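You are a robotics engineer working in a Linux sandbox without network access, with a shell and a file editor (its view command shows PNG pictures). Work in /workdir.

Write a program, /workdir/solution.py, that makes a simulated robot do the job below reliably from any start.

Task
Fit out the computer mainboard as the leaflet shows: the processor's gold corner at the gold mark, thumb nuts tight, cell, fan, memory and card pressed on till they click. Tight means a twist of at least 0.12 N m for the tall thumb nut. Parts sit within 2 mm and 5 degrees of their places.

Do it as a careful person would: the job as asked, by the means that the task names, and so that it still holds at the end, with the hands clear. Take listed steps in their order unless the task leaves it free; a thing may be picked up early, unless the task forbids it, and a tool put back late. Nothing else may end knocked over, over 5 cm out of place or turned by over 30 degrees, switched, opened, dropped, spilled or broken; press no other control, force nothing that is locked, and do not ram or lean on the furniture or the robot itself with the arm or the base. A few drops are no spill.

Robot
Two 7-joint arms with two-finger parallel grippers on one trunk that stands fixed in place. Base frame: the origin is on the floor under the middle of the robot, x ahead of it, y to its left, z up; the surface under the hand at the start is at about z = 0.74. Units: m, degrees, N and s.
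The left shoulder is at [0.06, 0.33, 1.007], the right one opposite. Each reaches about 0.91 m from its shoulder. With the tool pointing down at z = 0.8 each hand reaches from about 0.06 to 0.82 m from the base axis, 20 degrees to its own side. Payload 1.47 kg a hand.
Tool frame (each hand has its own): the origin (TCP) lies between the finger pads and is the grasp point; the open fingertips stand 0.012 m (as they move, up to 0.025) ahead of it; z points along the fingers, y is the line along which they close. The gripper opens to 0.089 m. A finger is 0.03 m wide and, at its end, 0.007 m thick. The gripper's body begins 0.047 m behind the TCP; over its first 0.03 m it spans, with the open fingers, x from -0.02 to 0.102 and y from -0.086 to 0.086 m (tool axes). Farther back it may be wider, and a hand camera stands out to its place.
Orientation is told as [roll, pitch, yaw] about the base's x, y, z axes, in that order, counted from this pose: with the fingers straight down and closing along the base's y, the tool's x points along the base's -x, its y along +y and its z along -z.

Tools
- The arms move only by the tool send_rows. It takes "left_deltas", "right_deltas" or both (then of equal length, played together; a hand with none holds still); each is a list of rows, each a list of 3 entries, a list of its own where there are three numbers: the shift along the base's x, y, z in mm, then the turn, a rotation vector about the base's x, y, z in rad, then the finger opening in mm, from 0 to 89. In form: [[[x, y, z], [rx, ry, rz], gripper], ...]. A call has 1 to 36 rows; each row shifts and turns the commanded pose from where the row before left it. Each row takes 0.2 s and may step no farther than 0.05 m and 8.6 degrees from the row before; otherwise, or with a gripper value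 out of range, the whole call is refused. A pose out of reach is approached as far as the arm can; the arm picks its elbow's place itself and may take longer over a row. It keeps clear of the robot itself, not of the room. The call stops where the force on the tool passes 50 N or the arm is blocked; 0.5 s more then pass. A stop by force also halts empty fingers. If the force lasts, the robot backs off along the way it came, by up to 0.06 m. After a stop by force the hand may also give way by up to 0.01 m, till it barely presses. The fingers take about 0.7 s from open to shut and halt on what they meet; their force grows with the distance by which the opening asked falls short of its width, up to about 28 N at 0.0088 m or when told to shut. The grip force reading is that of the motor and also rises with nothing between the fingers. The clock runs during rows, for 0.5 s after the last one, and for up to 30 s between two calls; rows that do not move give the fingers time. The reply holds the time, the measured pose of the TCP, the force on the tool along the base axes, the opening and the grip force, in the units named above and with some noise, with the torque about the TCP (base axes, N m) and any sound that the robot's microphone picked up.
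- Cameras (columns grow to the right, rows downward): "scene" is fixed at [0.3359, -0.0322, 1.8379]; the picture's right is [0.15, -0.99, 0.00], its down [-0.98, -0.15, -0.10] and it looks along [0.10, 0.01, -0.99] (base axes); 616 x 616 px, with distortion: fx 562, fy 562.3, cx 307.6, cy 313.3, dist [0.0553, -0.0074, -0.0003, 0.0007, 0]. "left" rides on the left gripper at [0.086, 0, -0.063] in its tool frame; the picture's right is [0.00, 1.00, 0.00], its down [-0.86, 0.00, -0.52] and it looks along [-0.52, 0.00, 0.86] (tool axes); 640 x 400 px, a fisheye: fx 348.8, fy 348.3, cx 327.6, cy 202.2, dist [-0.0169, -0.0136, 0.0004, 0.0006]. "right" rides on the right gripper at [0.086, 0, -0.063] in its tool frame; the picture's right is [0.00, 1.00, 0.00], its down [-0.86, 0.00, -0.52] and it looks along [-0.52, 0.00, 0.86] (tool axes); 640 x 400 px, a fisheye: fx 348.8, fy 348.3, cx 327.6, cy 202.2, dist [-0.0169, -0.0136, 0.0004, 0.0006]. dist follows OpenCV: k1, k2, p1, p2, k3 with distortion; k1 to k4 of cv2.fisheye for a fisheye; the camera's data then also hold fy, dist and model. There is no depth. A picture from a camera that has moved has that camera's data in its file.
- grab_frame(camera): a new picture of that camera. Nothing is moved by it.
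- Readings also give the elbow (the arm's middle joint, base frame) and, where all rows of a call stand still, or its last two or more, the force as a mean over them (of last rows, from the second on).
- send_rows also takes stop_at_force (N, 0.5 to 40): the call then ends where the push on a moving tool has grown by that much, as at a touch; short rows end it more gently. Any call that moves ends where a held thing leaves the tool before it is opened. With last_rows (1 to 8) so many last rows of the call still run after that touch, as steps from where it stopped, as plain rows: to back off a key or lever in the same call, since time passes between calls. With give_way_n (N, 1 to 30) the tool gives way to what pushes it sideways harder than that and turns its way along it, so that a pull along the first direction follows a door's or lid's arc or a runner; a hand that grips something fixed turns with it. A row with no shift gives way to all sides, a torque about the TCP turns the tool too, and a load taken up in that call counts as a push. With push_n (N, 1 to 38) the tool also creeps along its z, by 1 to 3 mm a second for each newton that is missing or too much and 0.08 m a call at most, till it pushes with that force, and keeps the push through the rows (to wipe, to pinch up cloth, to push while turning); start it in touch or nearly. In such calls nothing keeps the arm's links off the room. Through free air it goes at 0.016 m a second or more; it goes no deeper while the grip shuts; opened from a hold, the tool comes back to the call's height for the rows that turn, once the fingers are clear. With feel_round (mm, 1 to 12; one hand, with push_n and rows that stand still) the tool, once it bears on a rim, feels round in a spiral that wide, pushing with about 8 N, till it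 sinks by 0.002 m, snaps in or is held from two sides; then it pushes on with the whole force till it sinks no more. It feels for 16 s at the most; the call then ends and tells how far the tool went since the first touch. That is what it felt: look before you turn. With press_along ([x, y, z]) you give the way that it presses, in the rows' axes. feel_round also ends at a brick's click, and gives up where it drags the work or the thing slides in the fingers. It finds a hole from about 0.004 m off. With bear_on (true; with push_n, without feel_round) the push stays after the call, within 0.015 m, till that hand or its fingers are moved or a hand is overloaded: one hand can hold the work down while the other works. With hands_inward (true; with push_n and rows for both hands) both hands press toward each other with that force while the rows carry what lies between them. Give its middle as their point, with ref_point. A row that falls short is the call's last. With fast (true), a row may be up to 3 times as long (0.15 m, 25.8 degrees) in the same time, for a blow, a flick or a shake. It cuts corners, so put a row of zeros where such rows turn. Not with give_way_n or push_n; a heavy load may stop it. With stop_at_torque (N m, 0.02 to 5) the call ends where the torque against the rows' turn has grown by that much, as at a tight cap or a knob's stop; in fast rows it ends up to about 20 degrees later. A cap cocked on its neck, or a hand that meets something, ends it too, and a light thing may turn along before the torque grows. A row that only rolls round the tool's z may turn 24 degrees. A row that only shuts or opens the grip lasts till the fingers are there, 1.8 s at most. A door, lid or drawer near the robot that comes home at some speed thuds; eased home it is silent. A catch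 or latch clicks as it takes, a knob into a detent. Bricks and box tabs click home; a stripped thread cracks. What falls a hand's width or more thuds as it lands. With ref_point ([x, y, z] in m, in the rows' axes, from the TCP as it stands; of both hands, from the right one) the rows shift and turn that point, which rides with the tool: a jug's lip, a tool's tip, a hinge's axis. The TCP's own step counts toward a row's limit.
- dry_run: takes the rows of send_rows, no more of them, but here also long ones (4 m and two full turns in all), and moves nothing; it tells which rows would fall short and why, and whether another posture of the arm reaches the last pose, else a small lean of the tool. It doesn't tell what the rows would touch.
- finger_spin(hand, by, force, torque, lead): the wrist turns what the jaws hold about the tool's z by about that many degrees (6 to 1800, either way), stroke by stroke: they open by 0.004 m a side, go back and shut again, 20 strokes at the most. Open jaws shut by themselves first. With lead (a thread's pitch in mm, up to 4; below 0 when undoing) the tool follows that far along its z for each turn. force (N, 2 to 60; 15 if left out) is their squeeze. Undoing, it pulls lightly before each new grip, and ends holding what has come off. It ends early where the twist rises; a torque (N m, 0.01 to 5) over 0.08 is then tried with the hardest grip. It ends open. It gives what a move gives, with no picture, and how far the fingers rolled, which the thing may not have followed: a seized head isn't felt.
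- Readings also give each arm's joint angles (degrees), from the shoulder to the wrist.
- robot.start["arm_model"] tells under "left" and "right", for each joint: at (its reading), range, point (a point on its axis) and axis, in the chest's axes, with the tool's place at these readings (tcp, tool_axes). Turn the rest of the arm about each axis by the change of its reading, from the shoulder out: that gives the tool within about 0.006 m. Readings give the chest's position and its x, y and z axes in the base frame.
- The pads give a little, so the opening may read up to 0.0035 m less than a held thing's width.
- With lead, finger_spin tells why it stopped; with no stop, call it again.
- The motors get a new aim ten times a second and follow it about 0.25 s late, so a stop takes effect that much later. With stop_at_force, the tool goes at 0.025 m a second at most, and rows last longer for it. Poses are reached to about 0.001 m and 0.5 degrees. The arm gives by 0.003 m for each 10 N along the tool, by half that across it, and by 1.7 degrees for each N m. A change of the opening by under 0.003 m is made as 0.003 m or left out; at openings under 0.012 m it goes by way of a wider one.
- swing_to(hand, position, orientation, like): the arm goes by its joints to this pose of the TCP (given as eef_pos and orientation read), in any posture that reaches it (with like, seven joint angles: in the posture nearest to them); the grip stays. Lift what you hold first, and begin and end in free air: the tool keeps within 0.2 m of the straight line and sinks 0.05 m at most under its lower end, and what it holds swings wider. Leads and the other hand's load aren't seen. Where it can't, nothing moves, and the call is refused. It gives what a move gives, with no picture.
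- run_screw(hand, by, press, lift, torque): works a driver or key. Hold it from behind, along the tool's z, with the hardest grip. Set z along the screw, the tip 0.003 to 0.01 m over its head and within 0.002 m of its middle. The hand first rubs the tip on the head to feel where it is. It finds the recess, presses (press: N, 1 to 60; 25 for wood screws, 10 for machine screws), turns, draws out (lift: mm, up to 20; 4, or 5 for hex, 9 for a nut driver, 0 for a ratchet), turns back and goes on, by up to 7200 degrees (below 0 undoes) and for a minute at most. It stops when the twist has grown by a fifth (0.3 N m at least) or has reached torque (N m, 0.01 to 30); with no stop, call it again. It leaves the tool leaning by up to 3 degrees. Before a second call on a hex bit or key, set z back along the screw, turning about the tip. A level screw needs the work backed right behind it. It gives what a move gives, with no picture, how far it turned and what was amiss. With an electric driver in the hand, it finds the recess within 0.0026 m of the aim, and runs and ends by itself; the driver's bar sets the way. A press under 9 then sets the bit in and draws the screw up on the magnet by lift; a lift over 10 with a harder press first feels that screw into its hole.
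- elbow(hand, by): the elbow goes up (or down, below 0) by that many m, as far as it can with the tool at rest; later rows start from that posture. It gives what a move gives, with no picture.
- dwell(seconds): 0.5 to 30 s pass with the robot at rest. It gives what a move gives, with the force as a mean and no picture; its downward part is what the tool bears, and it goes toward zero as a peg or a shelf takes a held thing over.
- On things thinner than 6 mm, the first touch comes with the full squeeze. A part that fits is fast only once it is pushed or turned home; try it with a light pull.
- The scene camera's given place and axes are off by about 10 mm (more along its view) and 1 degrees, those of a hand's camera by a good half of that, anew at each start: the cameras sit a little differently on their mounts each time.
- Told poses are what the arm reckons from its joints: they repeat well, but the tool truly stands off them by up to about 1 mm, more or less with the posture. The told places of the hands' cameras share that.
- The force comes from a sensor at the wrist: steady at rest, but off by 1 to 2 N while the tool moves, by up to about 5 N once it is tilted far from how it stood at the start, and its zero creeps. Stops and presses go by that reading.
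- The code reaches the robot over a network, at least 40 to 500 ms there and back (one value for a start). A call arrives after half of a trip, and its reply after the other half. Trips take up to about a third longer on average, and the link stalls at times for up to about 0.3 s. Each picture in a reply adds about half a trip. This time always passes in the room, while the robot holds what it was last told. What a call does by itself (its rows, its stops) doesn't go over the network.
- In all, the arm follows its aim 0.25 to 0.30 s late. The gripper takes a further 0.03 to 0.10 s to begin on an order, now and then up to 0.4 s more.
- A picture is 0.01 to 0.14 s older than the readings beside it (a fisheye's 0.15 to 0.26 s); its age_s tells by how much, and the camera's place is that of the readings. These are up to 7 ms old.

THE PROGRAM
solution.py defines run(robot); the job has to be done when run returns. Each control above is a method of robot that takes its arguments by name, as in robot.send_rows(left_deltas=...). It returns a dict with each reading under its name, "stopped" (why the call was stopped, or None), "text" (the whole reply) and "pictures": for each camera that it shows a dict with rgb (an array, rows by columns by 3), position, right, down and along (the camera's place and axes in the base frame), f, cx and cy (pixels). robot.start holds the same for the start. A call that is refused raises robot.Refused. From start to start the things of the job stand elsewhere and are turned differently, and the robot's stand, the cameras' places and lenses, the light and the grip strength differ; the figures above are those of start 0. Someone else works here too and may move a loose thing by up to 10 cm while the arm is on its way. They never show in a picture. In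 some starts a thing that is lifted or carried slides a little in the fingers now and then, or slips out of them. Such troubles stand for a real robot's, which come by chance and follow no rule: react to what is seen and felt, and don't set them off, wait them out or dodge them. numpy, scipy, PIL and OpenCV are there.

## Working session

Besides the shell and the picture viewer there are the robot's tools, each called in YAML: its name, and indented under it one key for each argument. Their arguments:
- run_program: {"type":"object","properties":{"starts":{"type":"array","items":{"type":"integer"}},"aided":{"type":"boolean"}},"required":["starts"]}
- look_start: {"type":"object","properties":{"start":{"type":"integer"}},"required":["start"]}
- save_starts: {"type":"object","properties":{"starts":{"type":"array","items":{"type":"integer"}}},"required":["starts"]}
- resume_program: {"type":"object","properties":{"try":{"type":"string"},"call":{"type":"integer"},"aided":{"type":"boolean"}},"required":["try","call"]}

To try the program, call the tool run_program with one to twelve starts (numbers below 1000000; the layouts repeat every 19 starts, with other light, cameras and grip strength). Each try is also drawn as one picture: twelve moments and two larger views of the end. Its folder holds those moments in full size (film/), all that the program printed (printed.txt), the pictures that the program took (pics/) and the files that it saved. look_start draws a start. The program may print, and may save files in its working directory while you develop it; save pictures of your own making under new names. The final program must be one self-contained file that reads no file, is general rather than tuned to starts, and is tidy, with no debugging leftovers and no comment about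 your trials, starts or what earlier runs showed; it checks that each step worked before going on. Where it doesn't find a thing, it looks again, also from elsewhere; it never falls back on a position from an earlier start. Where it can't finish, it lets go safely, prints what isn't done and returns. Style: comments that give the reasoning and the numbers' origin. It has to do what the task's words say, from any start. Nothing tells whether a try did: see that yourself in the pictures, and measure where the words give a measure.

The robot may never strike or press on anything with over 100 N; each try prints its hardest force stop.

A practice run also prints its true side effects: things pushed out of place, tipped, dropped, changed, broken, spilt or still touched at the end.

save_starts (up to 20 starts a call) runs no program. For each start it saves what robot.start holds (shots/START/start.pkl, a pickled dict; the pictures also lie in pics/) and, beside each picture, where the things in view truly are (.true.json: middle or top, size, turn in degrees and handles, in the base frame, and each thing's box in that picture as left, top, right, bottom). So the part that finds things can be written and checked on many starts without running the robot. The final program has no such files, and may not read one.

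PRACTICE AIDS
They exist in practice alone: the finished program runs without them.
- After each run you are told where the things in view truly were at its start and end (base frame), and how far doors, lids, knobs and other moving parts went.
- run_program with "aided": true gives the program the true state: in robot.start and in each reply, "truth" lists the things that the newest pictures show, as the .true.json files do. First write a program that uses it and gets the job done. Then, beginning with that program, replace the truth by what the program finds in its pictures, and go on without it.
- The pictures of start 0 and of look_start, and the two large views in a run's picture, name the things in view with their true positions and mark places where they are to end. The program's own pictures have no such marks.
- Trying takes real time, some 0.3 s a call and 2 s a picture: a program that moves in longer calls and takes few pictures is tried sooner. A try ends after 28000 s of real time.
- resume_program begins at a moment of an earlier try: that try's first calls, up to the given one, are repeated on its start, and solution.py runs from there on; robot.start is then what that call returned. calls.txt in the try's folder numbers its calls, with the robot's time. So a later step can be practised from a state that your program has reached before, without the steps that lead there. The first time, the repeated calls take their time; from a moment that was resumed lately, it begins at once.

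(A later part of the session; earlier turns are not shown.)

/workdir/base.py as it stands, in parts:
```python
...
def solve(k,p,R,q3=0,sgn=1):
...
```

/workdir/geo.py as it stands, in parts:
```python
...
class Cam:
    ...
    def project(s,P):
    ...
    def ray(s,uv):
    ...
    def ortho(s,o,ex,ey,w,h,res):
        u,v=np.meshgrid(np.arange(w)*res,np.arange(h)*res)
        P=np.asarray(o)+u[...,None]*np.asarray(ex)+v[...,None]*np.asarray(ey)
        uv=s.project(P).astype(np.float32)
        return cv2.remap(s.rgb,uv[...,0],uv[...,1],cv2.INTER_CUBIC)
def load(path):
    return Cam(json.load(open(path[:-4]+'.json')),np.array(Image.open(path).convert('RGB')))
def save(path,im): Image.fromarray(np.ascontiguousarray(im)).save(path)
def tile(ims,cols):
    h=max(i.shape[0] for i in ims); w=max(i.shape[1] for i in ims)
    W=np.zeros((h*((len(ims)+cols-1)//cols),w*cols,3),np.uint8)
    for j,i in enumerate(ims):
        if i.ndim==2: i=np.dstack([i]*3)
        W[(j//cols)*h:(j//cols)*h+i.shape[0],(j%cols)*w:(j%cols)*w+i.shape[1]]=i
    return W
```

View /workdir/v/a.png

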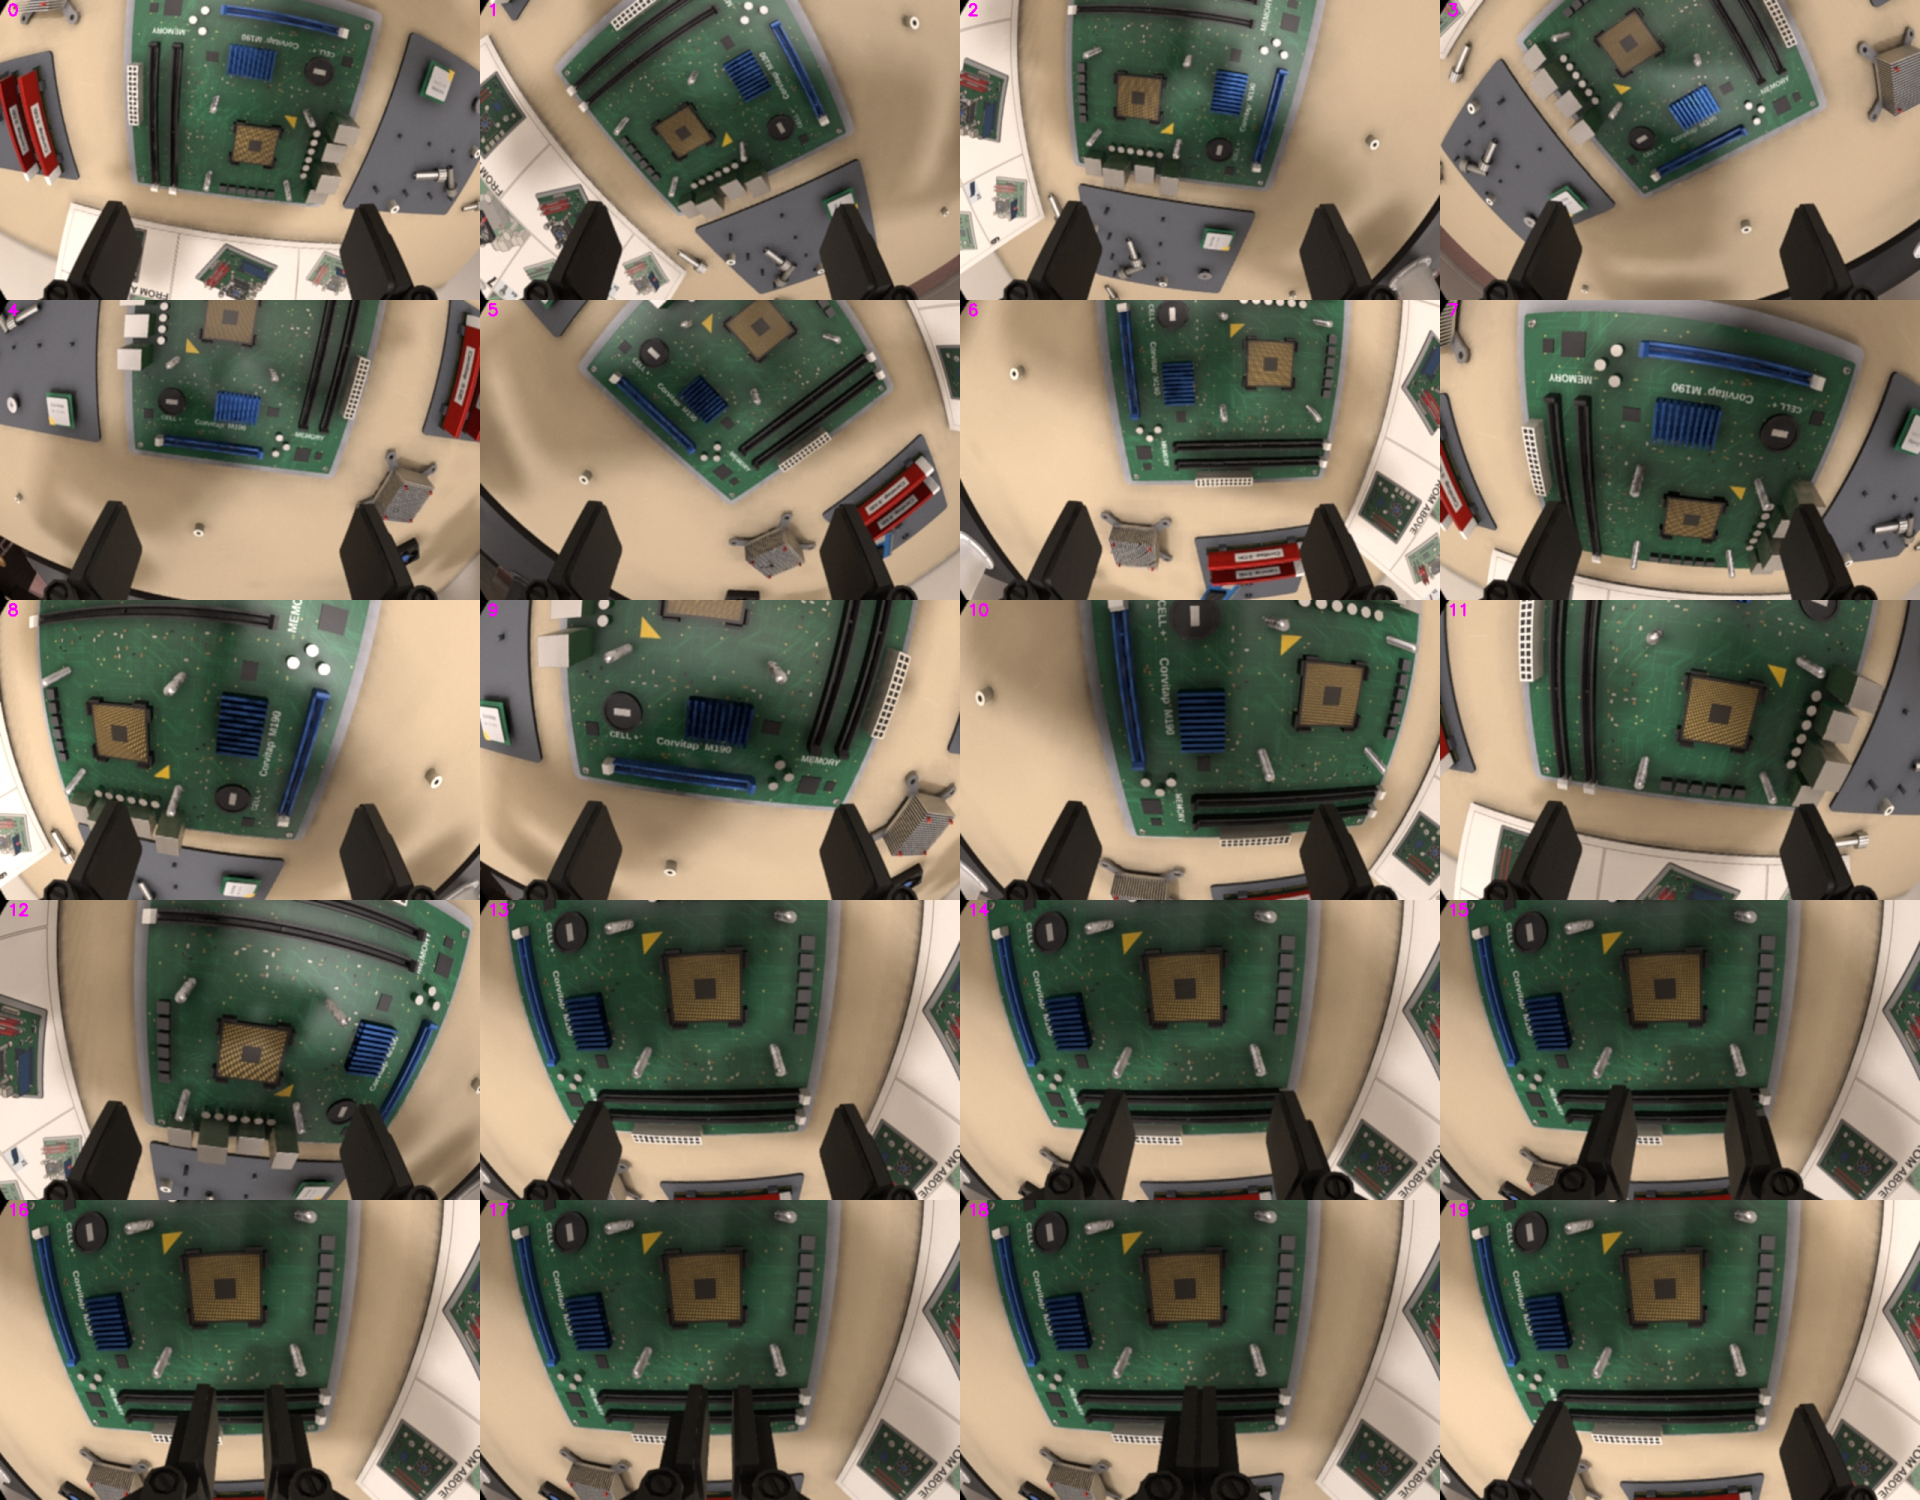

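```bash
cd /workdir; cat > ba.py <<'EOF'
from geo import *
from scipy.optimize import least_squares
import copy,sys
np.set_printoptions(precision=4,suppress=True,linewidth=160)
def corrected(c,x,y=None):
    c=copy.copy(c); c.p=c.p+c.R@x[:3]*1e-3; c.R=c.R@Rot.from_rotvec(np.radians(x[3:6])).as_matrix()
    if y is not None:
        c.p=c.p+y[:3]*1e-3; c.R=Rot.from_rotvec(np.radians(y[3:6])).as_matrix()@c.R
    return c
def tracks(cams,o,z,res=0.0004,n=560,gate=0.002):
    ims=[cv2.cvtColor(c.ortho([o[0],o[1],z],[0,-1,0],[-1,0,0],n,n,res),cv2.COLOR_RGB2GRAY) for c in cams]
    return ims
def triang(cams,obs,npts):
    A=np.zeros((npts,3,3)); b=np.zeros((npts,3))
    for i,c in enumerate(cams):
        ids,uv=obs[i]; d=c.ray(uv); M=np.eye(3)-d[:,:,None]*d[:,None,:]
        A[ids]+=M; b[ids]+=M@c.p
    return np.linalg.solve(A+1e-9*np.eye(3),b[...,None])[...,0]
def match(cams,o,z,search,res=0.0004,n=560,ref=0,half=10):
    ims=[cv2.cvtColor(c.ortho([o[0],o[1],z],[0,-1,0],[-1,0,0],n,n,res),cv2.COLOR_RGB2GRAY) for c in cams]
    obs=[([],[]) for _ in cams]; k=0
    for r in ref:
        pts=cv2.goodFeaturesToTrack(ims[r],300,0.01,10,blockSize=5)[:,0].astype(int)
        for (u,v) in pts:
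            if min(u,v)<half+search or max(u,v)>=n-half-search-1: continue
            T=ims[r][v-half:v+half+1,u-half:u+half+1]
            if (T==0).any(): continue
            got=[]
            for i,im in enumerate(ims):
                S=im[v-half-search:v+half+search+1,u-half-search:u+half+search+1]
                m=cv2.matchTemplate(S,T,cv2.TM_CCOEFF_NORMED); _,mx,_,(a,b)=cv2.minMaxLoc(m)
                if mx<0.9 or min(a,b)==0 or max(a,b)==2*search: continue
                da=0.5*(m[b,a-1]-m[b,a+1])/(m[b,a-1]-2*mx+m[b,a+1]); db=0.5*(m[b-1,a]-m[b+1,a])/(m[b-1,a]-2*mx+m[b+1,a])
                P=np.array([o[0]-(v+b+db-search)*res,o[1]-(u+a+da-search)*res,z])
                got.append((i,cams[i].project(P[None])[0]))
            if len(got)>=4:
                for i,uv in got: obs[i][0].append(k); obs[i][1].append(uv)
                k+=1
    return [(np.array(a,int),np.array(b).reshape(-1,2)) for a,b in obs],k
def resid(cams,obs,k):
    P=triang(cams,obs,k)
    return np.concatenate([(c.project(P[ids])-uv).ravel() for c,(ids,uv) in zip(cams,obs)]),P
def clean(cams,obs,k,th):
    r,P=resid(cams,obs,k); worst=np.zeros(k)
    for c,(ids,uv) in zip(cams,obs): np.maximum.at(worst,ids,np.linalg.norm(c.project(P[ids])-uv,axis=1))
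    good=worst<th; new=np.cumsum(good)-1
    return [(new[ids[good[ids]]],uv[good[ids]]) for ids,uv in obs],good.sum()
def calib(raw,o,z=0.752,ref=(0,2,6)):
    x=np.zeros(6)
    for it,(search,th) in enumerate([(40,6),(15,3),(8,3)]):
        cams=[corrected(c,x) for c in raw]
        obs,k=match(cams,o,z,search,ref=ref)
        for t in (th*4,th*2,th):
            x=least_squares(lambda x:resid([corrected(c,x) for c in raw],obs,k)[0],x,loss='soft_l1',f_scale=0.5).x
            obs,k=clean([corrected(c,x) for c in raw],obs,k,t)
        r,P=resid([corrected(c,x) for c in raw],obs,k); z=np.median(P[:,2])
        print(it,k,x,'rms',r.std(),'z',z)
    return x,obs,k,z
if __name__=='__main__':
    L=pickle.load(open('runs/005_start0/left.pkl','rb'))
    raw=[Cam(l['pic']) for l in L[:14]]
    x,obs,k,z=calib(raw,[0.629+0.112,0.021+0.112],ref=(0,2,6,7,11))
    n=len(raw)
    def f(v,intr):
        cams=[corrected(c,v[:6],v[6+6*i:12+6*i]) for i,c in enumerate(raw)]
        if intr:
            for c in cams: c.f=c.f+v[-5:-3]; c.c=c.c+v[-3:-1]; c.k=c.k+[v[-1]*0.01,0,0,0]
        return np.r_[resid(cams,obs,k)[0],(v[6:6+6*n].reshape(n,6)/[0.5,0.5,0.5,0.1,0.1,0.1]).ravel()*0.3,v[-5:]*0.01]
    for intr in (0,1):
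        v=least_squares(f,np.r_[x,np.zeros(6*n+5)],loss='soft_l1',f_scale=0.5,args=(intr,),max_nfev=12).x
        print('x',v[:6],'intr',v[-5:],'rms',f(v,intr)[:-6*n-5].std())
        print(v[6:-5].reshape(n,6))
        if not intr: pickle.dump((v,obs,k),open('ba_left.pkl','wb'))
EOF
time python ba.py
```

```text
0 430 [  2.0817  14.7652 -10.9045  -0.0791   0.0684  -0.5386] rms 0.49729942907096064 z 0.7787893018435343
1 597 [  2.1291  16.3391 -13.5292  -0.0816   0.0537  -0.5546] rms 0.4011823957899329 z 0.7823602237693714
2 638 [  2.0925  17.7095 -15.8372  -0.0844   0.0652  -0.564 ] rms 0.41201551340430537 z 0.7849773552778931
x [  2.1904  32.2981 -39.9397  -0.099    0.025   -0.5668] intr [0. 0. 0. 0. 0.] rms 0.3374429710662724
[[-0.3006  0.2729 -0.1064 -0.0192 -0.0353 -0.0293]
 [-0.1028  0.1522  0.1942 -0.0768  0.0065 -0.0138]
 [ 0.2362  0.0014  0.2489 -0.0336  0.0608  0.0018]
 [ 0.0825  0.0794  0.0867 -0.0005  0.032  -0.0125]
 [ 0.1781  0.3222  0.2801  0.0127  0.0417  0.0092]
 [ 0.1048 -0.1122 -0.224  -0.0096 -0.0272  0.0088]
 [-0.2191 -0.0671 -0.1973  0.0048 -0.0686  0.0455]
 [-0.0535  0.1129  0.0651 -0.0373 -0.0105 -0.0124]
 [ 0.0225  0.1216  0.0363 -0.0015 -0.0606 -0.0305]
 [ 0.3371 -0.4207 -0.0515  0.0487  0.0671 -0.0173]
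 [-0.0331 -0.3463 -0.0581  0.0762  0.0186  0.0071]
 [-0.0469 -0.2799 -0.1254  0.0447 -0.0502  0.0054]
 [-0.1054  0.2053 -0.1682  0.0094  0.0326  0.0195]
 [-0.0885 -0.0837  0.0317  0.0416 -0.0095  0.019 ]]
x [  2.2743  27.1684 -32.5146  -0.247    0.0957  -0.5253] intr [ 1.9929  2.215   0.6268  0.3848 -0.3606] rms 0.33614390509796016
[[-0.3536  0.2959 -0.0562 -0.0254 -0.0173 -0.0308]
 [-0.1671  0.0648  0.2447 -0.0845  0.0124 -0.0172]
 [ 0.1904 -0.1134  0.2812 -0.0406  0.0454 -0.0067]
 [ 0.2052  0.0712  0.1476 -0.0203  0.025  -0.0063]
 [ 0.2515  0.2949  0.3362  0.0256  0.0156  0.0096]
 [ 0.1213 -0.0513 -0.1684  0.0055 -0.0523  0.0075]
 [-0.2072  0.0277 -0.1299  0.026  -0.0654  0.0431]
 [ 0.1323  0.1146  0.0452 -0.0243 -0.0293 -0.0056]
 [ 0.0833  0.232  -0.0423  0.033  -0.0607 -0.0306]
 [ 0.2842 -0.4124 -0.0695  0.0468  0.0685 -0.0083]
 [ 0.0214 -0.4393 -0.096   0.0594  0.0078  0.0105]
 [-0.0449 -0.2398 -0.1258  0.0282 -0.0319 -0.0107]
 [-0.2683  0.2787 -0.2373  0.0313  0.0604  0.0178]
 [-0.2716 -0.1721 -0.0958 -0.0092  0.0123  0.0282]]
real	0m14.838s
user	0m19.314s
sys	0m0.375s
```

```bash
cd /workdir; cat > g1.py <<'EOF'
from ba import *
L=pickle.load(open('runs/005_start0/left.pkl','rb'))
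raw=[Cam(l['pic']) for l in L[:14]]
v,obs,k=pickle.load(open('ba_left.pkl','rb'))
n=14
def mk(v): return [corrected(c,v[:6],v[6+6*i:12+6*i]) for i,c in enumerate(raw)]
cams=mk(v)
# gauge: remove the offset along tool z
zc=raw[0].R.T@np.array([0,0,-1.]); print(zc, v[:3]@zc)
v[:3]-=zc*(v[:3]@zc); cams=mk(v); print(v[:6])
r,P=resid(cams,obs,k); print(np.percentile(P[:,2],[10,25,50,75,90]))
# spacer hole
pts=[]
for i in (1,2,3,4,5,6,8,9,10):
    c=cams[i]; im=c.ortho([0.423+0.02,0.043+0.02,0.752],[0,-1,0],[-1,0,0],200,200,0.0002)
    pts.append(im)
save('v/a.png',tile(pts,9))
A=[];B=[]
for i,im in zip((1,2,3,4,5,6,8,9,10),pts):
    g=im[...,2].astype(float); g=cv2.GaussianBlur(g,(0,0),6)-cv2.GaussianBlur(g,(0,0),16); _,_,(a,b),_=cv2.minMaxLoc(g)
    p=np.array([0.443-b*0.0002,0.063-a*0.0002,0.752]); d=p-cams[i].p; d/=np.linalg.norm(d); M=np.eye(3)-np.outer(d,d); A.append(M);B.append(M@p); print(p)
print(np.linalg.solve(sum(A),sum(B)))
pickle.dump(v,open('v_left.pkl','wb'))
EOF
python g1.py
```

```text
[ 0.0026 -0.5151  0.8571] -50.864343724483156
[ 2.3235  6.0985  3.6578 -0.099   0.025  -0.5668]
[0.7618 0.762  0.7627 0.7658 0.7689]
[0.419  0.0452 0.752 ]
[0.4176 0.0452 0.752 ]
[0.4164 0.0448 0.752 ]
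[0.416  0.0434 0.752 ]
[0.4172 0.0424 0.752 ]
[0.4188 0.0418 0.752 ]
[0.416  0.0464 0.752 ]
[0.4132 0.0438 0.752 ]
[0.4166 0.0412 0.752 ]
[0.4238 0.043  0.7581]
```

```bash
cd /workdir; cat > g2.py <<'EOF'
from ba import *
L=pickle.load(open('runs/005_start0/left.pkl','rb'))
raw=[Cam(l['pic']) for l in L[:14]]
v=pickle.load(open('v_left.pkl','rb')); v[:3]+=np.array([0.0026,-0.5151,0.8571])*6.0
cams=[corrected(c,v[:6],v[6+6*i:12+6*i]) for i,c in enumerate(raw)]
XL=v[:6]
def stack(cams,o,ex,ey,w,h,res,med=True):
    S=[];
    for c in cams:
        u,vv=np.meshgrid(np.arange(w)*res,np.arange(h)*res)
        P=np.asarray(o)+u[...,None]*np.asarray(ex)+vv[...,None]*np.asarray(ey)
        uv=c.project(P).astype(np.float32)
        im=cv2.remap(c.rgb,uv[...,0],uv[...,1],cv2.INTER_CUBIC).astype(np.float32)
        ok=(uv[...,0]>2)&(uv[...,0]<637)&(uv[...,1]>2)&(uv[...,1]<395)&~((uv[...,1]>255)&(np.abs(np.abs(uv[...,0]-320)-190)<90))
        im[~ok]=np.nan; S.append(im)
    import warnings; warnings.simplefilter('ignore')
    return np.nan_to_num((np.nanmedian if med else np.nanmean)(S,0)).astype(np.uint8)
def frame(c,yaw):
    a=np.radians(yaw); return np.array([*c,0]),np.array([np.cos(a),np.sin(a),0]),np.array([-np.sin(a),np.cos(a),0])
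def grid(im,x0,y1,res,step=10):
    im=im.copy(); h,w=im.shape[:2]
    for x in np.arange(np.ceil(x0/step)*step,x0+w*res,step):
        u=int(round((x-x0)/res)); im[::4,min(u,w-1)]=(255,0,255); cv2.putText(im,'%d'%x,(u+1,10),0,0.33,(255,255,0))
    for y in np.arange(np.floor(y1/step)*step,y1-h*res,-step):
        vv=int(round((y1-y)/res)); im[min(vv,h-1),::4]=(255,0,255); cv2.putText(im,'%d'%y,(0,vv-1),0,0.33,(255,255,0))
    return im
def top(cams,F,x0,x1,y0,y1,z,res,step=10,med=True):
    o,ex,ey=F
    im=stack(cams,o+ex*x0*1e-3+ey*y1*1e-3+[0,0,z],ex,-ey,int((x1-x0)/res),int((y1-y0)/res),res*1e-3,med)
    im=grid(im,x0,y1,res,step); cv2.putText(im,'z=%.4f'%z,(25,25),0,0.45,(0,255,255)); return im
if __name__=='__main__':
    F=frame([0.629,0.021],-88)
    save('v/a.png',top(cams,F,-110,110,-110,110,0.756,0.16))
EOF
python g2.py
```

```text
(no output)
```

View /workdir/v/a.png

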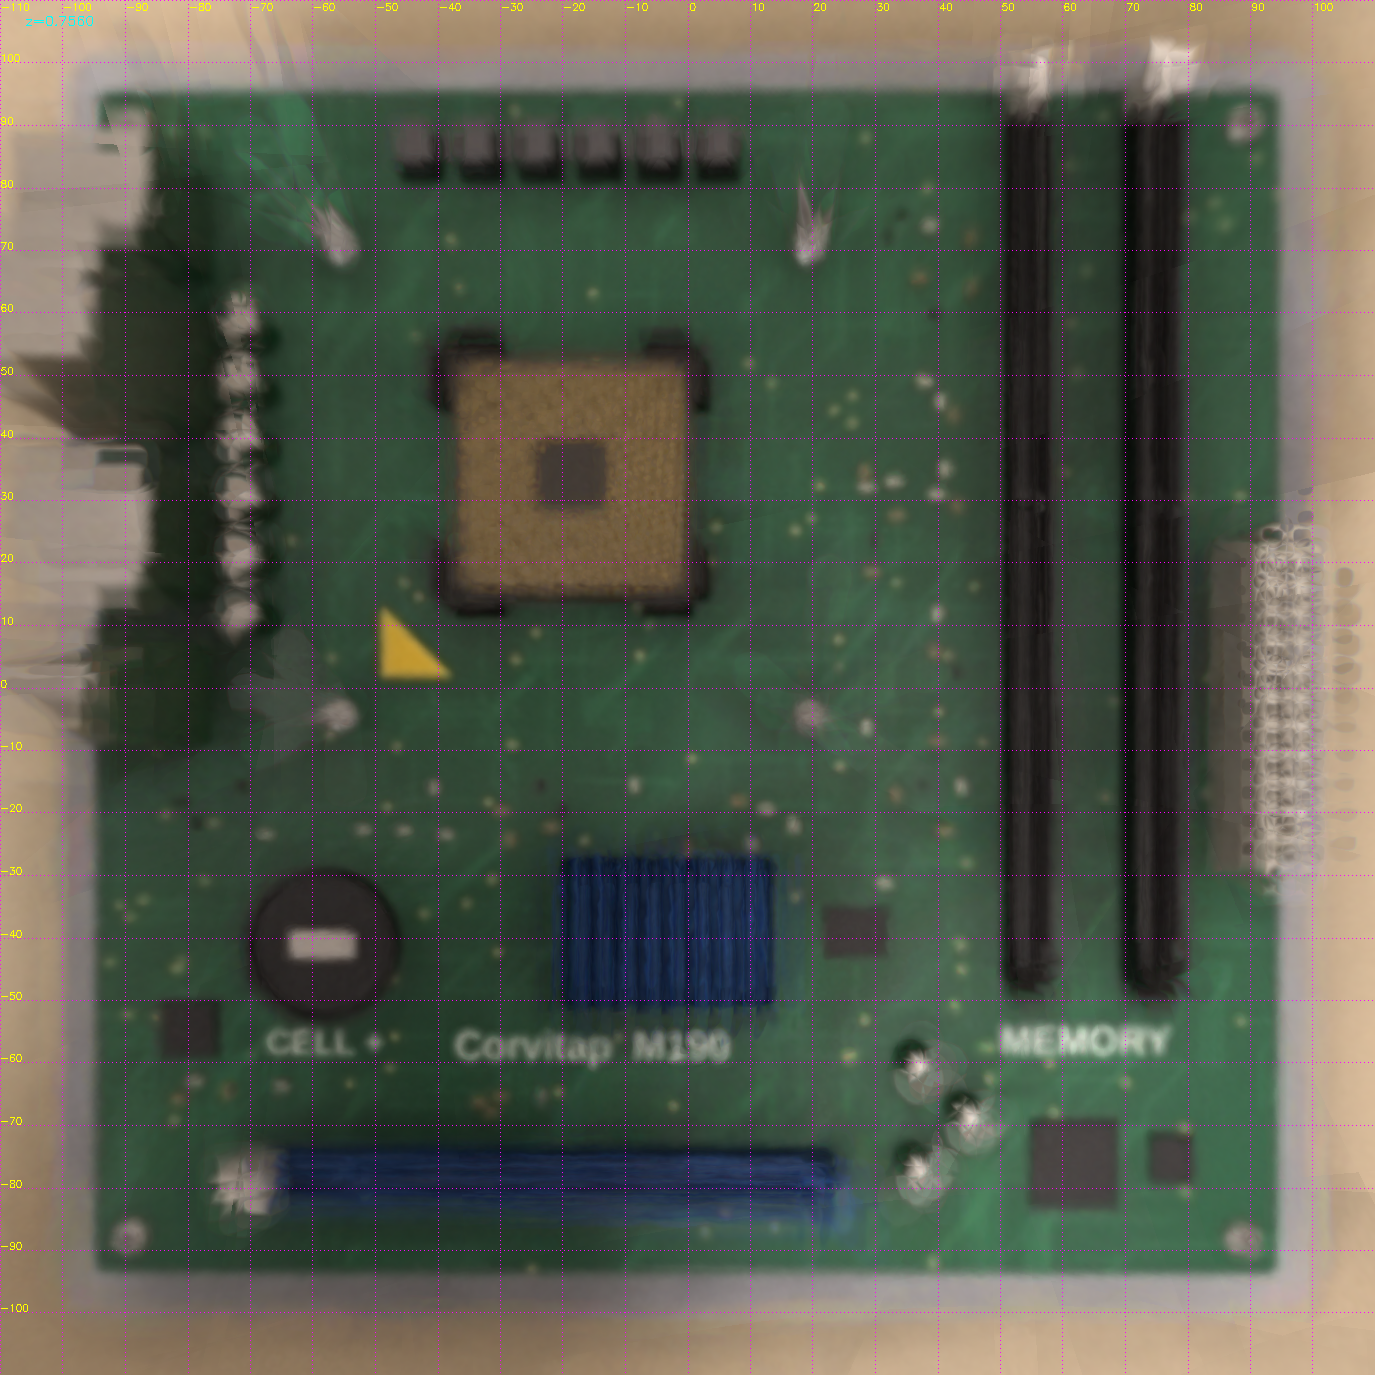

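```bash
cd /workdir; python -c "
import json
S=set()
for i in range(19):
    for c in ['scene','left','right']:
        for t in json.load(open(f'shots/{i}/pics/000_{c}.true.json'))['things']: S.add((t['name'],tuple(t['size']),tuple(k for k in t if k not in ('name','size','centre','yaw','tilt','foot_top_z','box'))))
for s in sorted(S): print(s)
"
cat > g3.py <<'EOF'
from g2 import *
F=frame([0.629,0.021],-88); F=(F[0]+F[2]*0.0009,F[1],F[2])
def patches(cams,F,x,y,z,r,res=0.2):
    o,ex,ey=F; n=int(2*r/res); out=[]
    u,vv=np.meshgrid(np.arange(n)*res-r+x,y+r-np.arange(n)*res)
    P=o+u[...,None]*ex*1e-3+vv[...,None]*ey*1e-3+[0,0,z]
    for c in cams:
        uv=c.project(P).astype(np.float32)
        ok=(uv[...,0]>2)&(uv[...,0]<637)&(uv[...,1]>2)&(uv[...,1]<395)&~((uv[...,1]>255)&(np.abs(np.abs(uv[...,0]-320)-190)<90))
        if ok.all(): out.append(cv2.remap(c.rgb,uv[...,0],uv[...,1],cv2.INTER_CUBIC).astype(np.float32))
    return out
def sweep(cams,F,name,x,y,r,z0,z1):
    best=[]
    for z in np.arange(z0,z1,0.0002):
        ps=patches(cams,F,x,y,z,r)
        if len(ps)<2: best.append((-1,z)); continue
        ps=[p-p.mean((0,1)) for p in ps]; ps=np.array([p.ravel()/np.linalg.norm(p) for p in ps]); n=len(ps)
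        best.append((((ps@ps.T).sum()-n)/(n*n-n),z))
    s,z=max(best); print(name,'z=%.4f'%z,'ncc %.2f'%s); return z
if __name__=='__main__':
  ims=[]
  for name,x,y,r,z0,z1 in [('tri',-45,5,9,.75,.762),('sock',-19,33,9,.752,.765),('guide',0,14,6,.752,.765),('cell',-58,-42,8,.752,.765),('cellrim',-58,-42,15,.7585,.765),('caps',-70,30,12,.758,.775),('caps3',39,-69,14,.758,.775),('stud',19,-5,4,.765,.79),('stud',-56,-5,4,.765,.79),('stud',19,70,4,.765,.79),('stud',-56,70,4,.765,.79),('white',-70,-79,7,.76,.78),('white',53,91,7,.76,.78),('white',72,91,7,.76,.78),('atx',87,-20,10,.76,.78),('choke',-20,84,10,.758,.77),('chipset',-4,-39,19,.76,.775),('port',-87,2,14,.765,.79),('port',-87,24,14,.765,.79),('port',-87,50,14,.765,.79),('port',-87,72,14,.765,.79),('slotend',18,-78,7,.76,.775),('memend',53,-46,7,.758,.775),('chip',60,-77,10,.752,.765)]:
    z=sweep(cams,F,name,x,y,r,z0,z1); R=max(r,8)+2
    ims.append(top(cams,F,x-R,x+R,y-R,y+R,z,2*R/300,step=5))
  save('v/a.png',tile(ims,6))
EOF
python g3.py
```

```text
('coin cell', (0.02, 0.02, 0.003), ())
('computer mainboard', (0.212, 0.212, 0.043), ())
('finned heat sink', (0.089, 0.089, 0.039), ())
('memory stick', (0.007, 0.133, 0.034), ())
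('network card', (0.099, 0.017, 0.062), ())
('nylon spacer', (0.012, 0.012, 0.012), ())
('processor', (0.037, 0.037, 0.004), ())
('square fan', (0.056, 0.056, 0.015), ())
('tall thumb nut', (0.018, 0.018, 0.045), ())
tri z=0.7560 ncc 0.94
sock z=0.7594 ncc 0.86
guide z=0.7582 ncc 0.81
cell z=0.7572 ncc 0.98
cellrim z=0.7585 ncc 0.89
caps z=0.7626 ncc 0.90
caps3 z=0.7630 ncc 0.87
stud z=0.7802 ncc 0.64
stud z=0.7802 ncc 0.81
stud z=0.7794 ncc 0.50
stud z=0.7796 ncc 0.65
white z=0.7654 ncc 0.93
white z=0.7652 ncc 0.93
white z=0.7650 ncc 0.94
atx z=0.7680 ncc 0.93
choke z=0.7608 ncc 0.77
chipset z=0.7640 ncc 0.56
port z=0.7722 ncc 0.75
port z=0.7678 ncc 0.83
port z=0.7672 ncc 0.74
port z=0.7682 ncc 0.92
slotend z=0.7626 ncc 0.70
memend z=0.7596 ncc 0.66
chip z=0.7566 ncc 0.84
```

View /workdir/v/a.png

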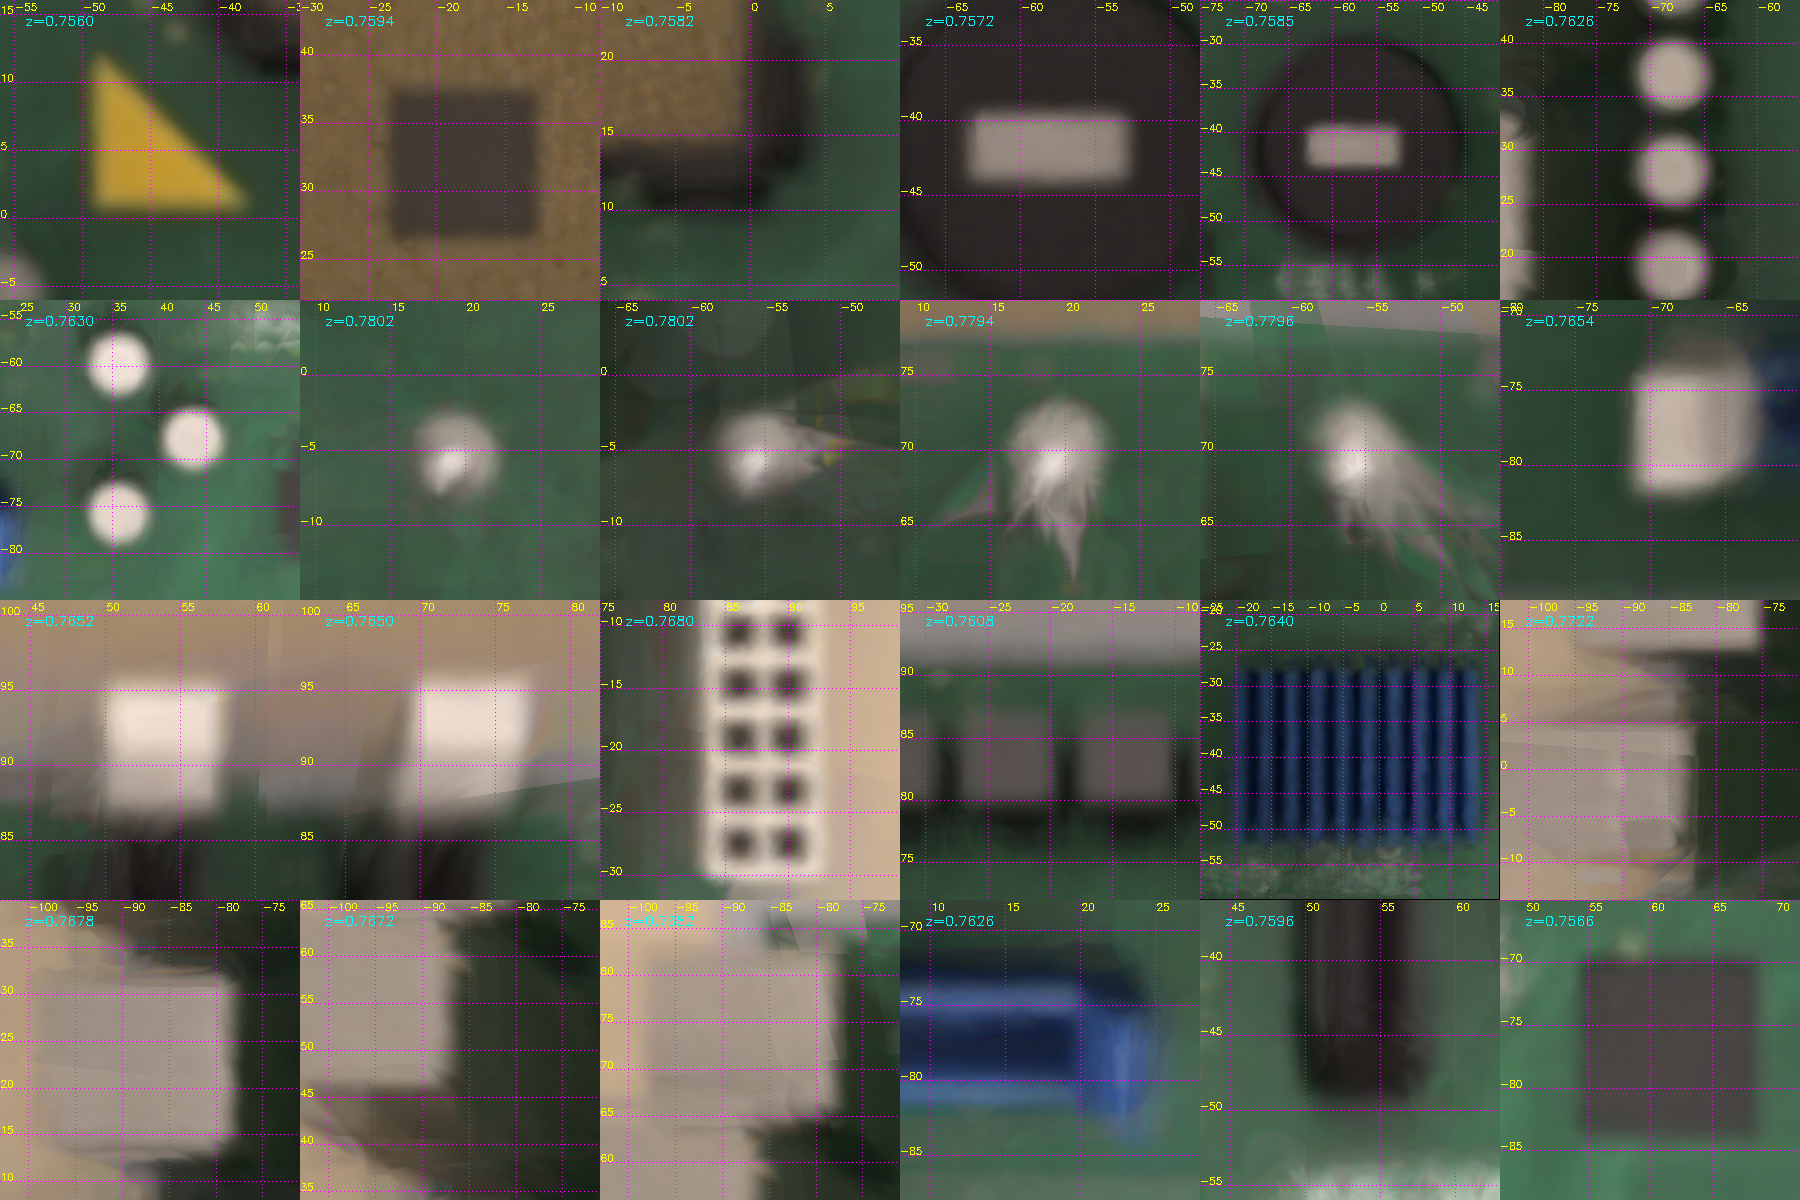

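```bash
cd /workdir; python -c "
from geo import *
L=pickle.load(open('runs/005_start0/left.pkl','rb')); R=pickle.load(open('runs/005_start0/right.pkl','rb'))
ims=[]
for i,l in enumerate(L[20:]+R[4:]):
    im=l['pic']['rgb'][:320,80:560].copy(); cv2.putText(im,str(i),(10,20),0,0.7,(255,0,255),2); ims.append(im)
save('v/a.png',tile(ims[:9]+ims[9:10]+ims[11:14]+ims[15:18],4))
"
```

```text
(no output)
```

View /workdir/v/a.png

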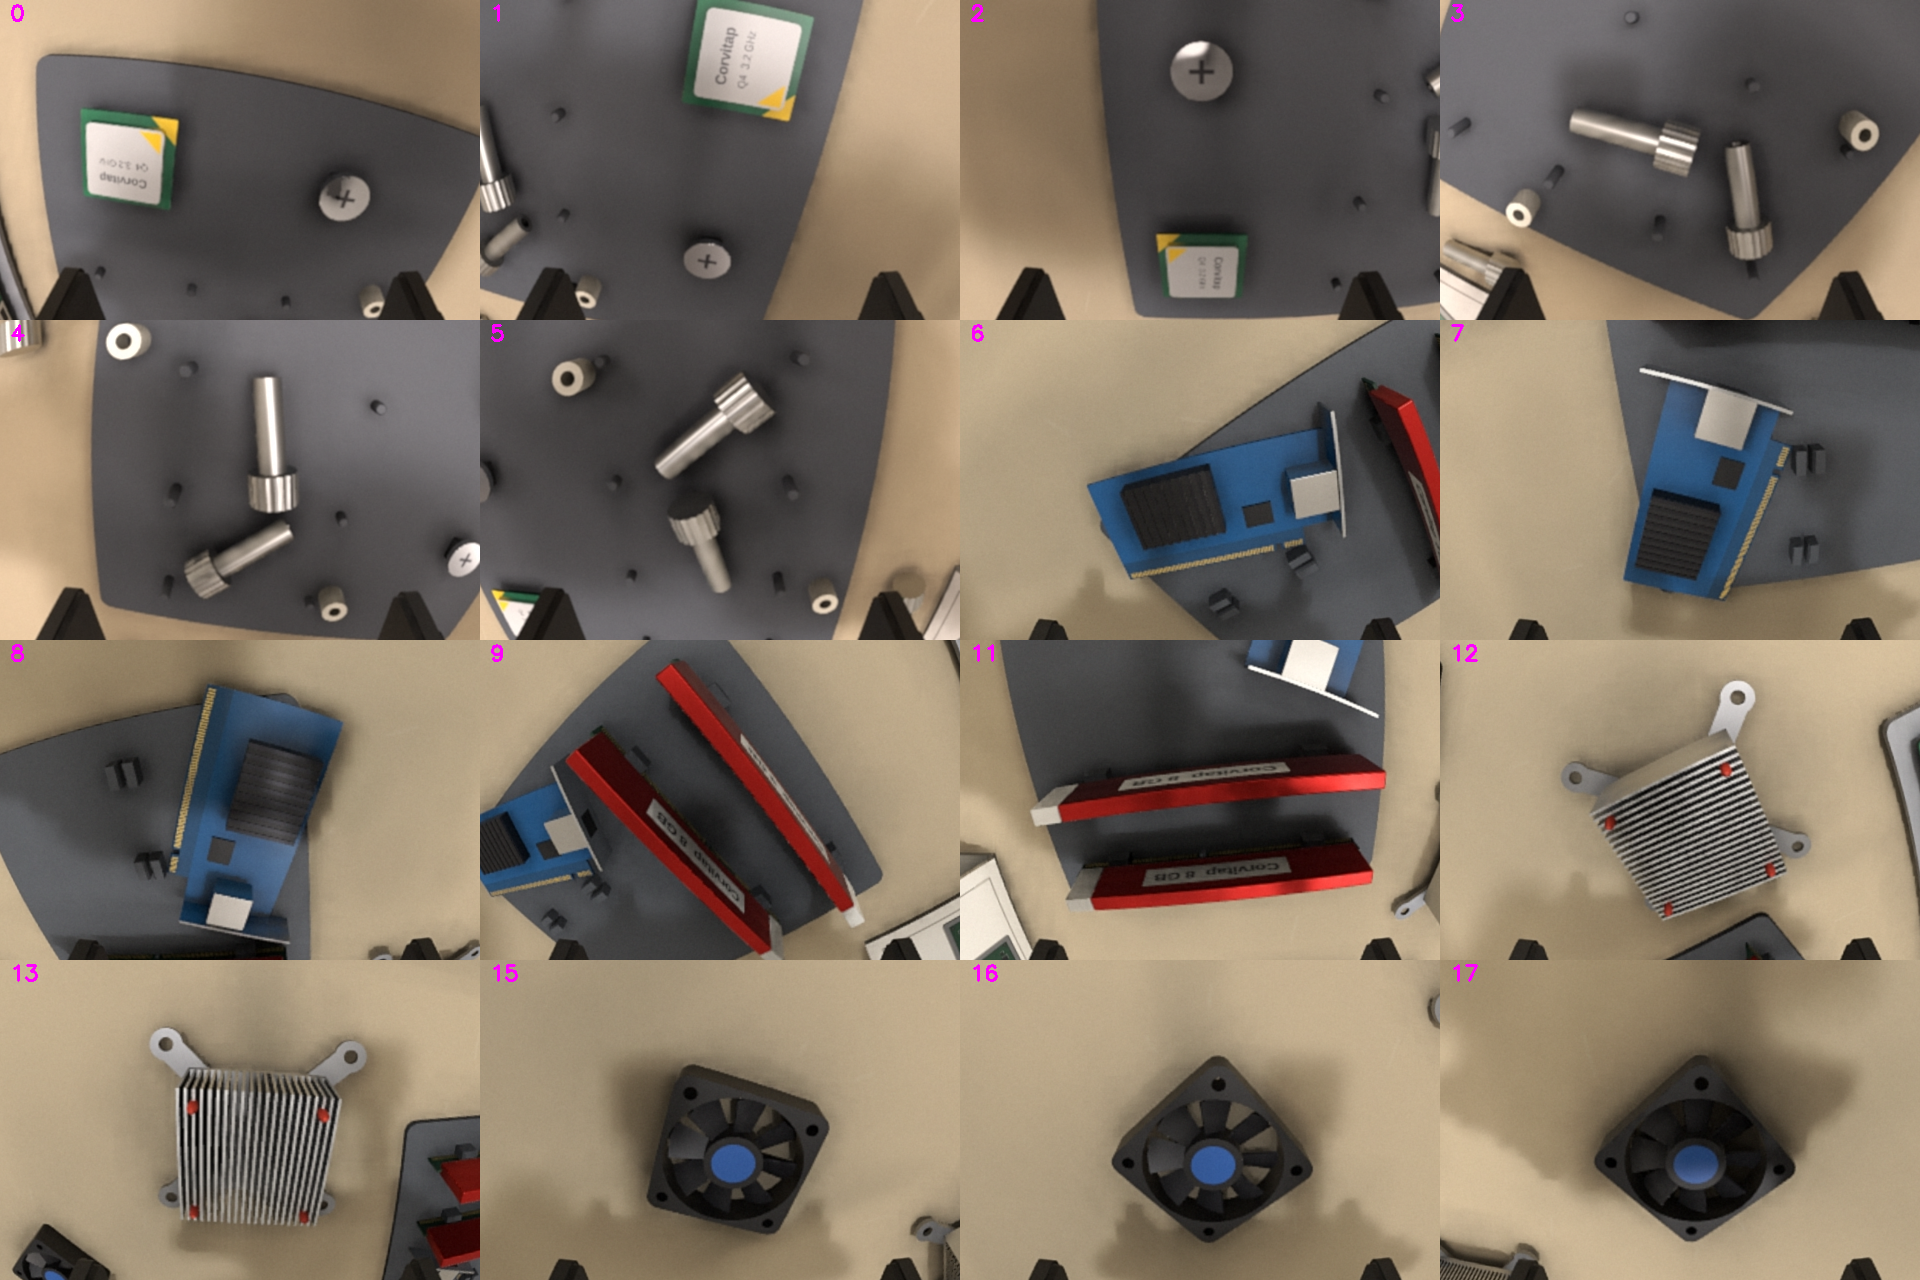

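```bash
cd /workdir; cat > g4.py <<'EOF'
from g3 import *
import os
R=pickle.load(open('runs/005_start0/right.pkl','rb'))
rawR=[Cam(l['pic']) for l in R]
if not os.path.exists('xr.npy'):
    x,obs,k,z=calib(rawR[:4],[0.629+0.112,0.021+0.112],ref=(0,1,2,3))
    zc=np.array([0.0026,-0.5151,0.8571])
    x[:3]-=zc*(x[:3]@zc)
    z=sweep([corrected(c,x) for c in rawR[:4]],F,'tri',-45,5,11,.74,.775)
    x[:3]+=zc*(z-0.756)*1000; np.save('xr.npy',x)
XR=np.load('xr.npy'); cr=[corrected(c,XR) for c in rawR]
cl=[corrected(Cam(l['pic']),XL) for l in L]
if __name__=='__main__':
  print(XL,XR)
  ims=[]
  def show(cs,F,name,x,y,r,z0,z1,R,step=5):
    z=sweep(cs,F,name,x,y,r,z0,z1) if z1 else z0
    ims.append(top(cs,F,x-R,x+R,y-R,y+R,z,2*R/460,step=step))
  show(cr[:4],F,'cell',-58,-42,8,.752,.765,15)
  show(cl[20:23:2],frame([.56,.205],-90),'cpu',0,0,13,.75,.76,22)
  show(cl[20:23],frame([.56,.29],-90),'cell',0,0,11,.75,.76,14)
  show(cl[23:26],frame([.618,.328],-90),'spacer',0,0,5,.75,.76,10)
  show(cl[23:26],frame([.664,.257],-75-90),'nut',0,0,5,.751,0,28)
  Fs=frame([.524,-.182],176)
  show(cr[10:13],Fs,'pin',22,22,4,.765,.785,32)
  show(cr[10:13],Fs,'eye',37.5,37.5,7,.738,.76,50,10)
  show(cr[13:16],frame([.394,-.282],132),'fan',23,23,4,.75,.76,32)
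  Fc=frame([.636,-.314],-105)
  show(cr[4:7],Fc,'card',0,22,8,.74,.76,55,10)
  show(cr[4:7],Fc,'port',-40,8,10,.752,.77,55,10)
  show(cr[7:10],frame([.679,-.189],-83),'stick',0,60,7,.77,.785,75,10)
  save('v/a.png',tile(ims,4))
EOF
python g4.py
```

```text
0 121 [ 24.673   -5.011  -18.2785   0.5628 -10.0808  17.6999] rms 0.4310588831493293 z 0.7255055814078228
1 244 [ 20.0101 -19.1167   6.9372   0.5414  -8.2759  13.8456] rms 0.23168654019076446 z 0.7049494536780763
2 170 [ 18.2858 -24.3853   4.5178   0.5929  -7.242   12.1676] rms 0.25980382802730906 z 0.6872328125129414
tri z=0.7400 ncc 0.01
[ 2.3391  3.0079  8.8004 -0.099   0.025  -0.5668] [ 18.2014  -7.6545 -23.3213   0.5929  -7.242   12.1676]
cell z=0.7522 ncc -0.03
cpu z=0.7558 ncc 0.88
cell z=0.7538 ncc 0.62
spacer z=0.7552 ncc 0.95
pin z=0.7650 ncc 0.87
eye z=0.7390 ncc 0.23
fan z=0.7532 ncc 0.11
card z=0.7400 ncc 0.07
port z=0.7520 ncc 0.58
stick z=0.7728 ncc -0.07
```

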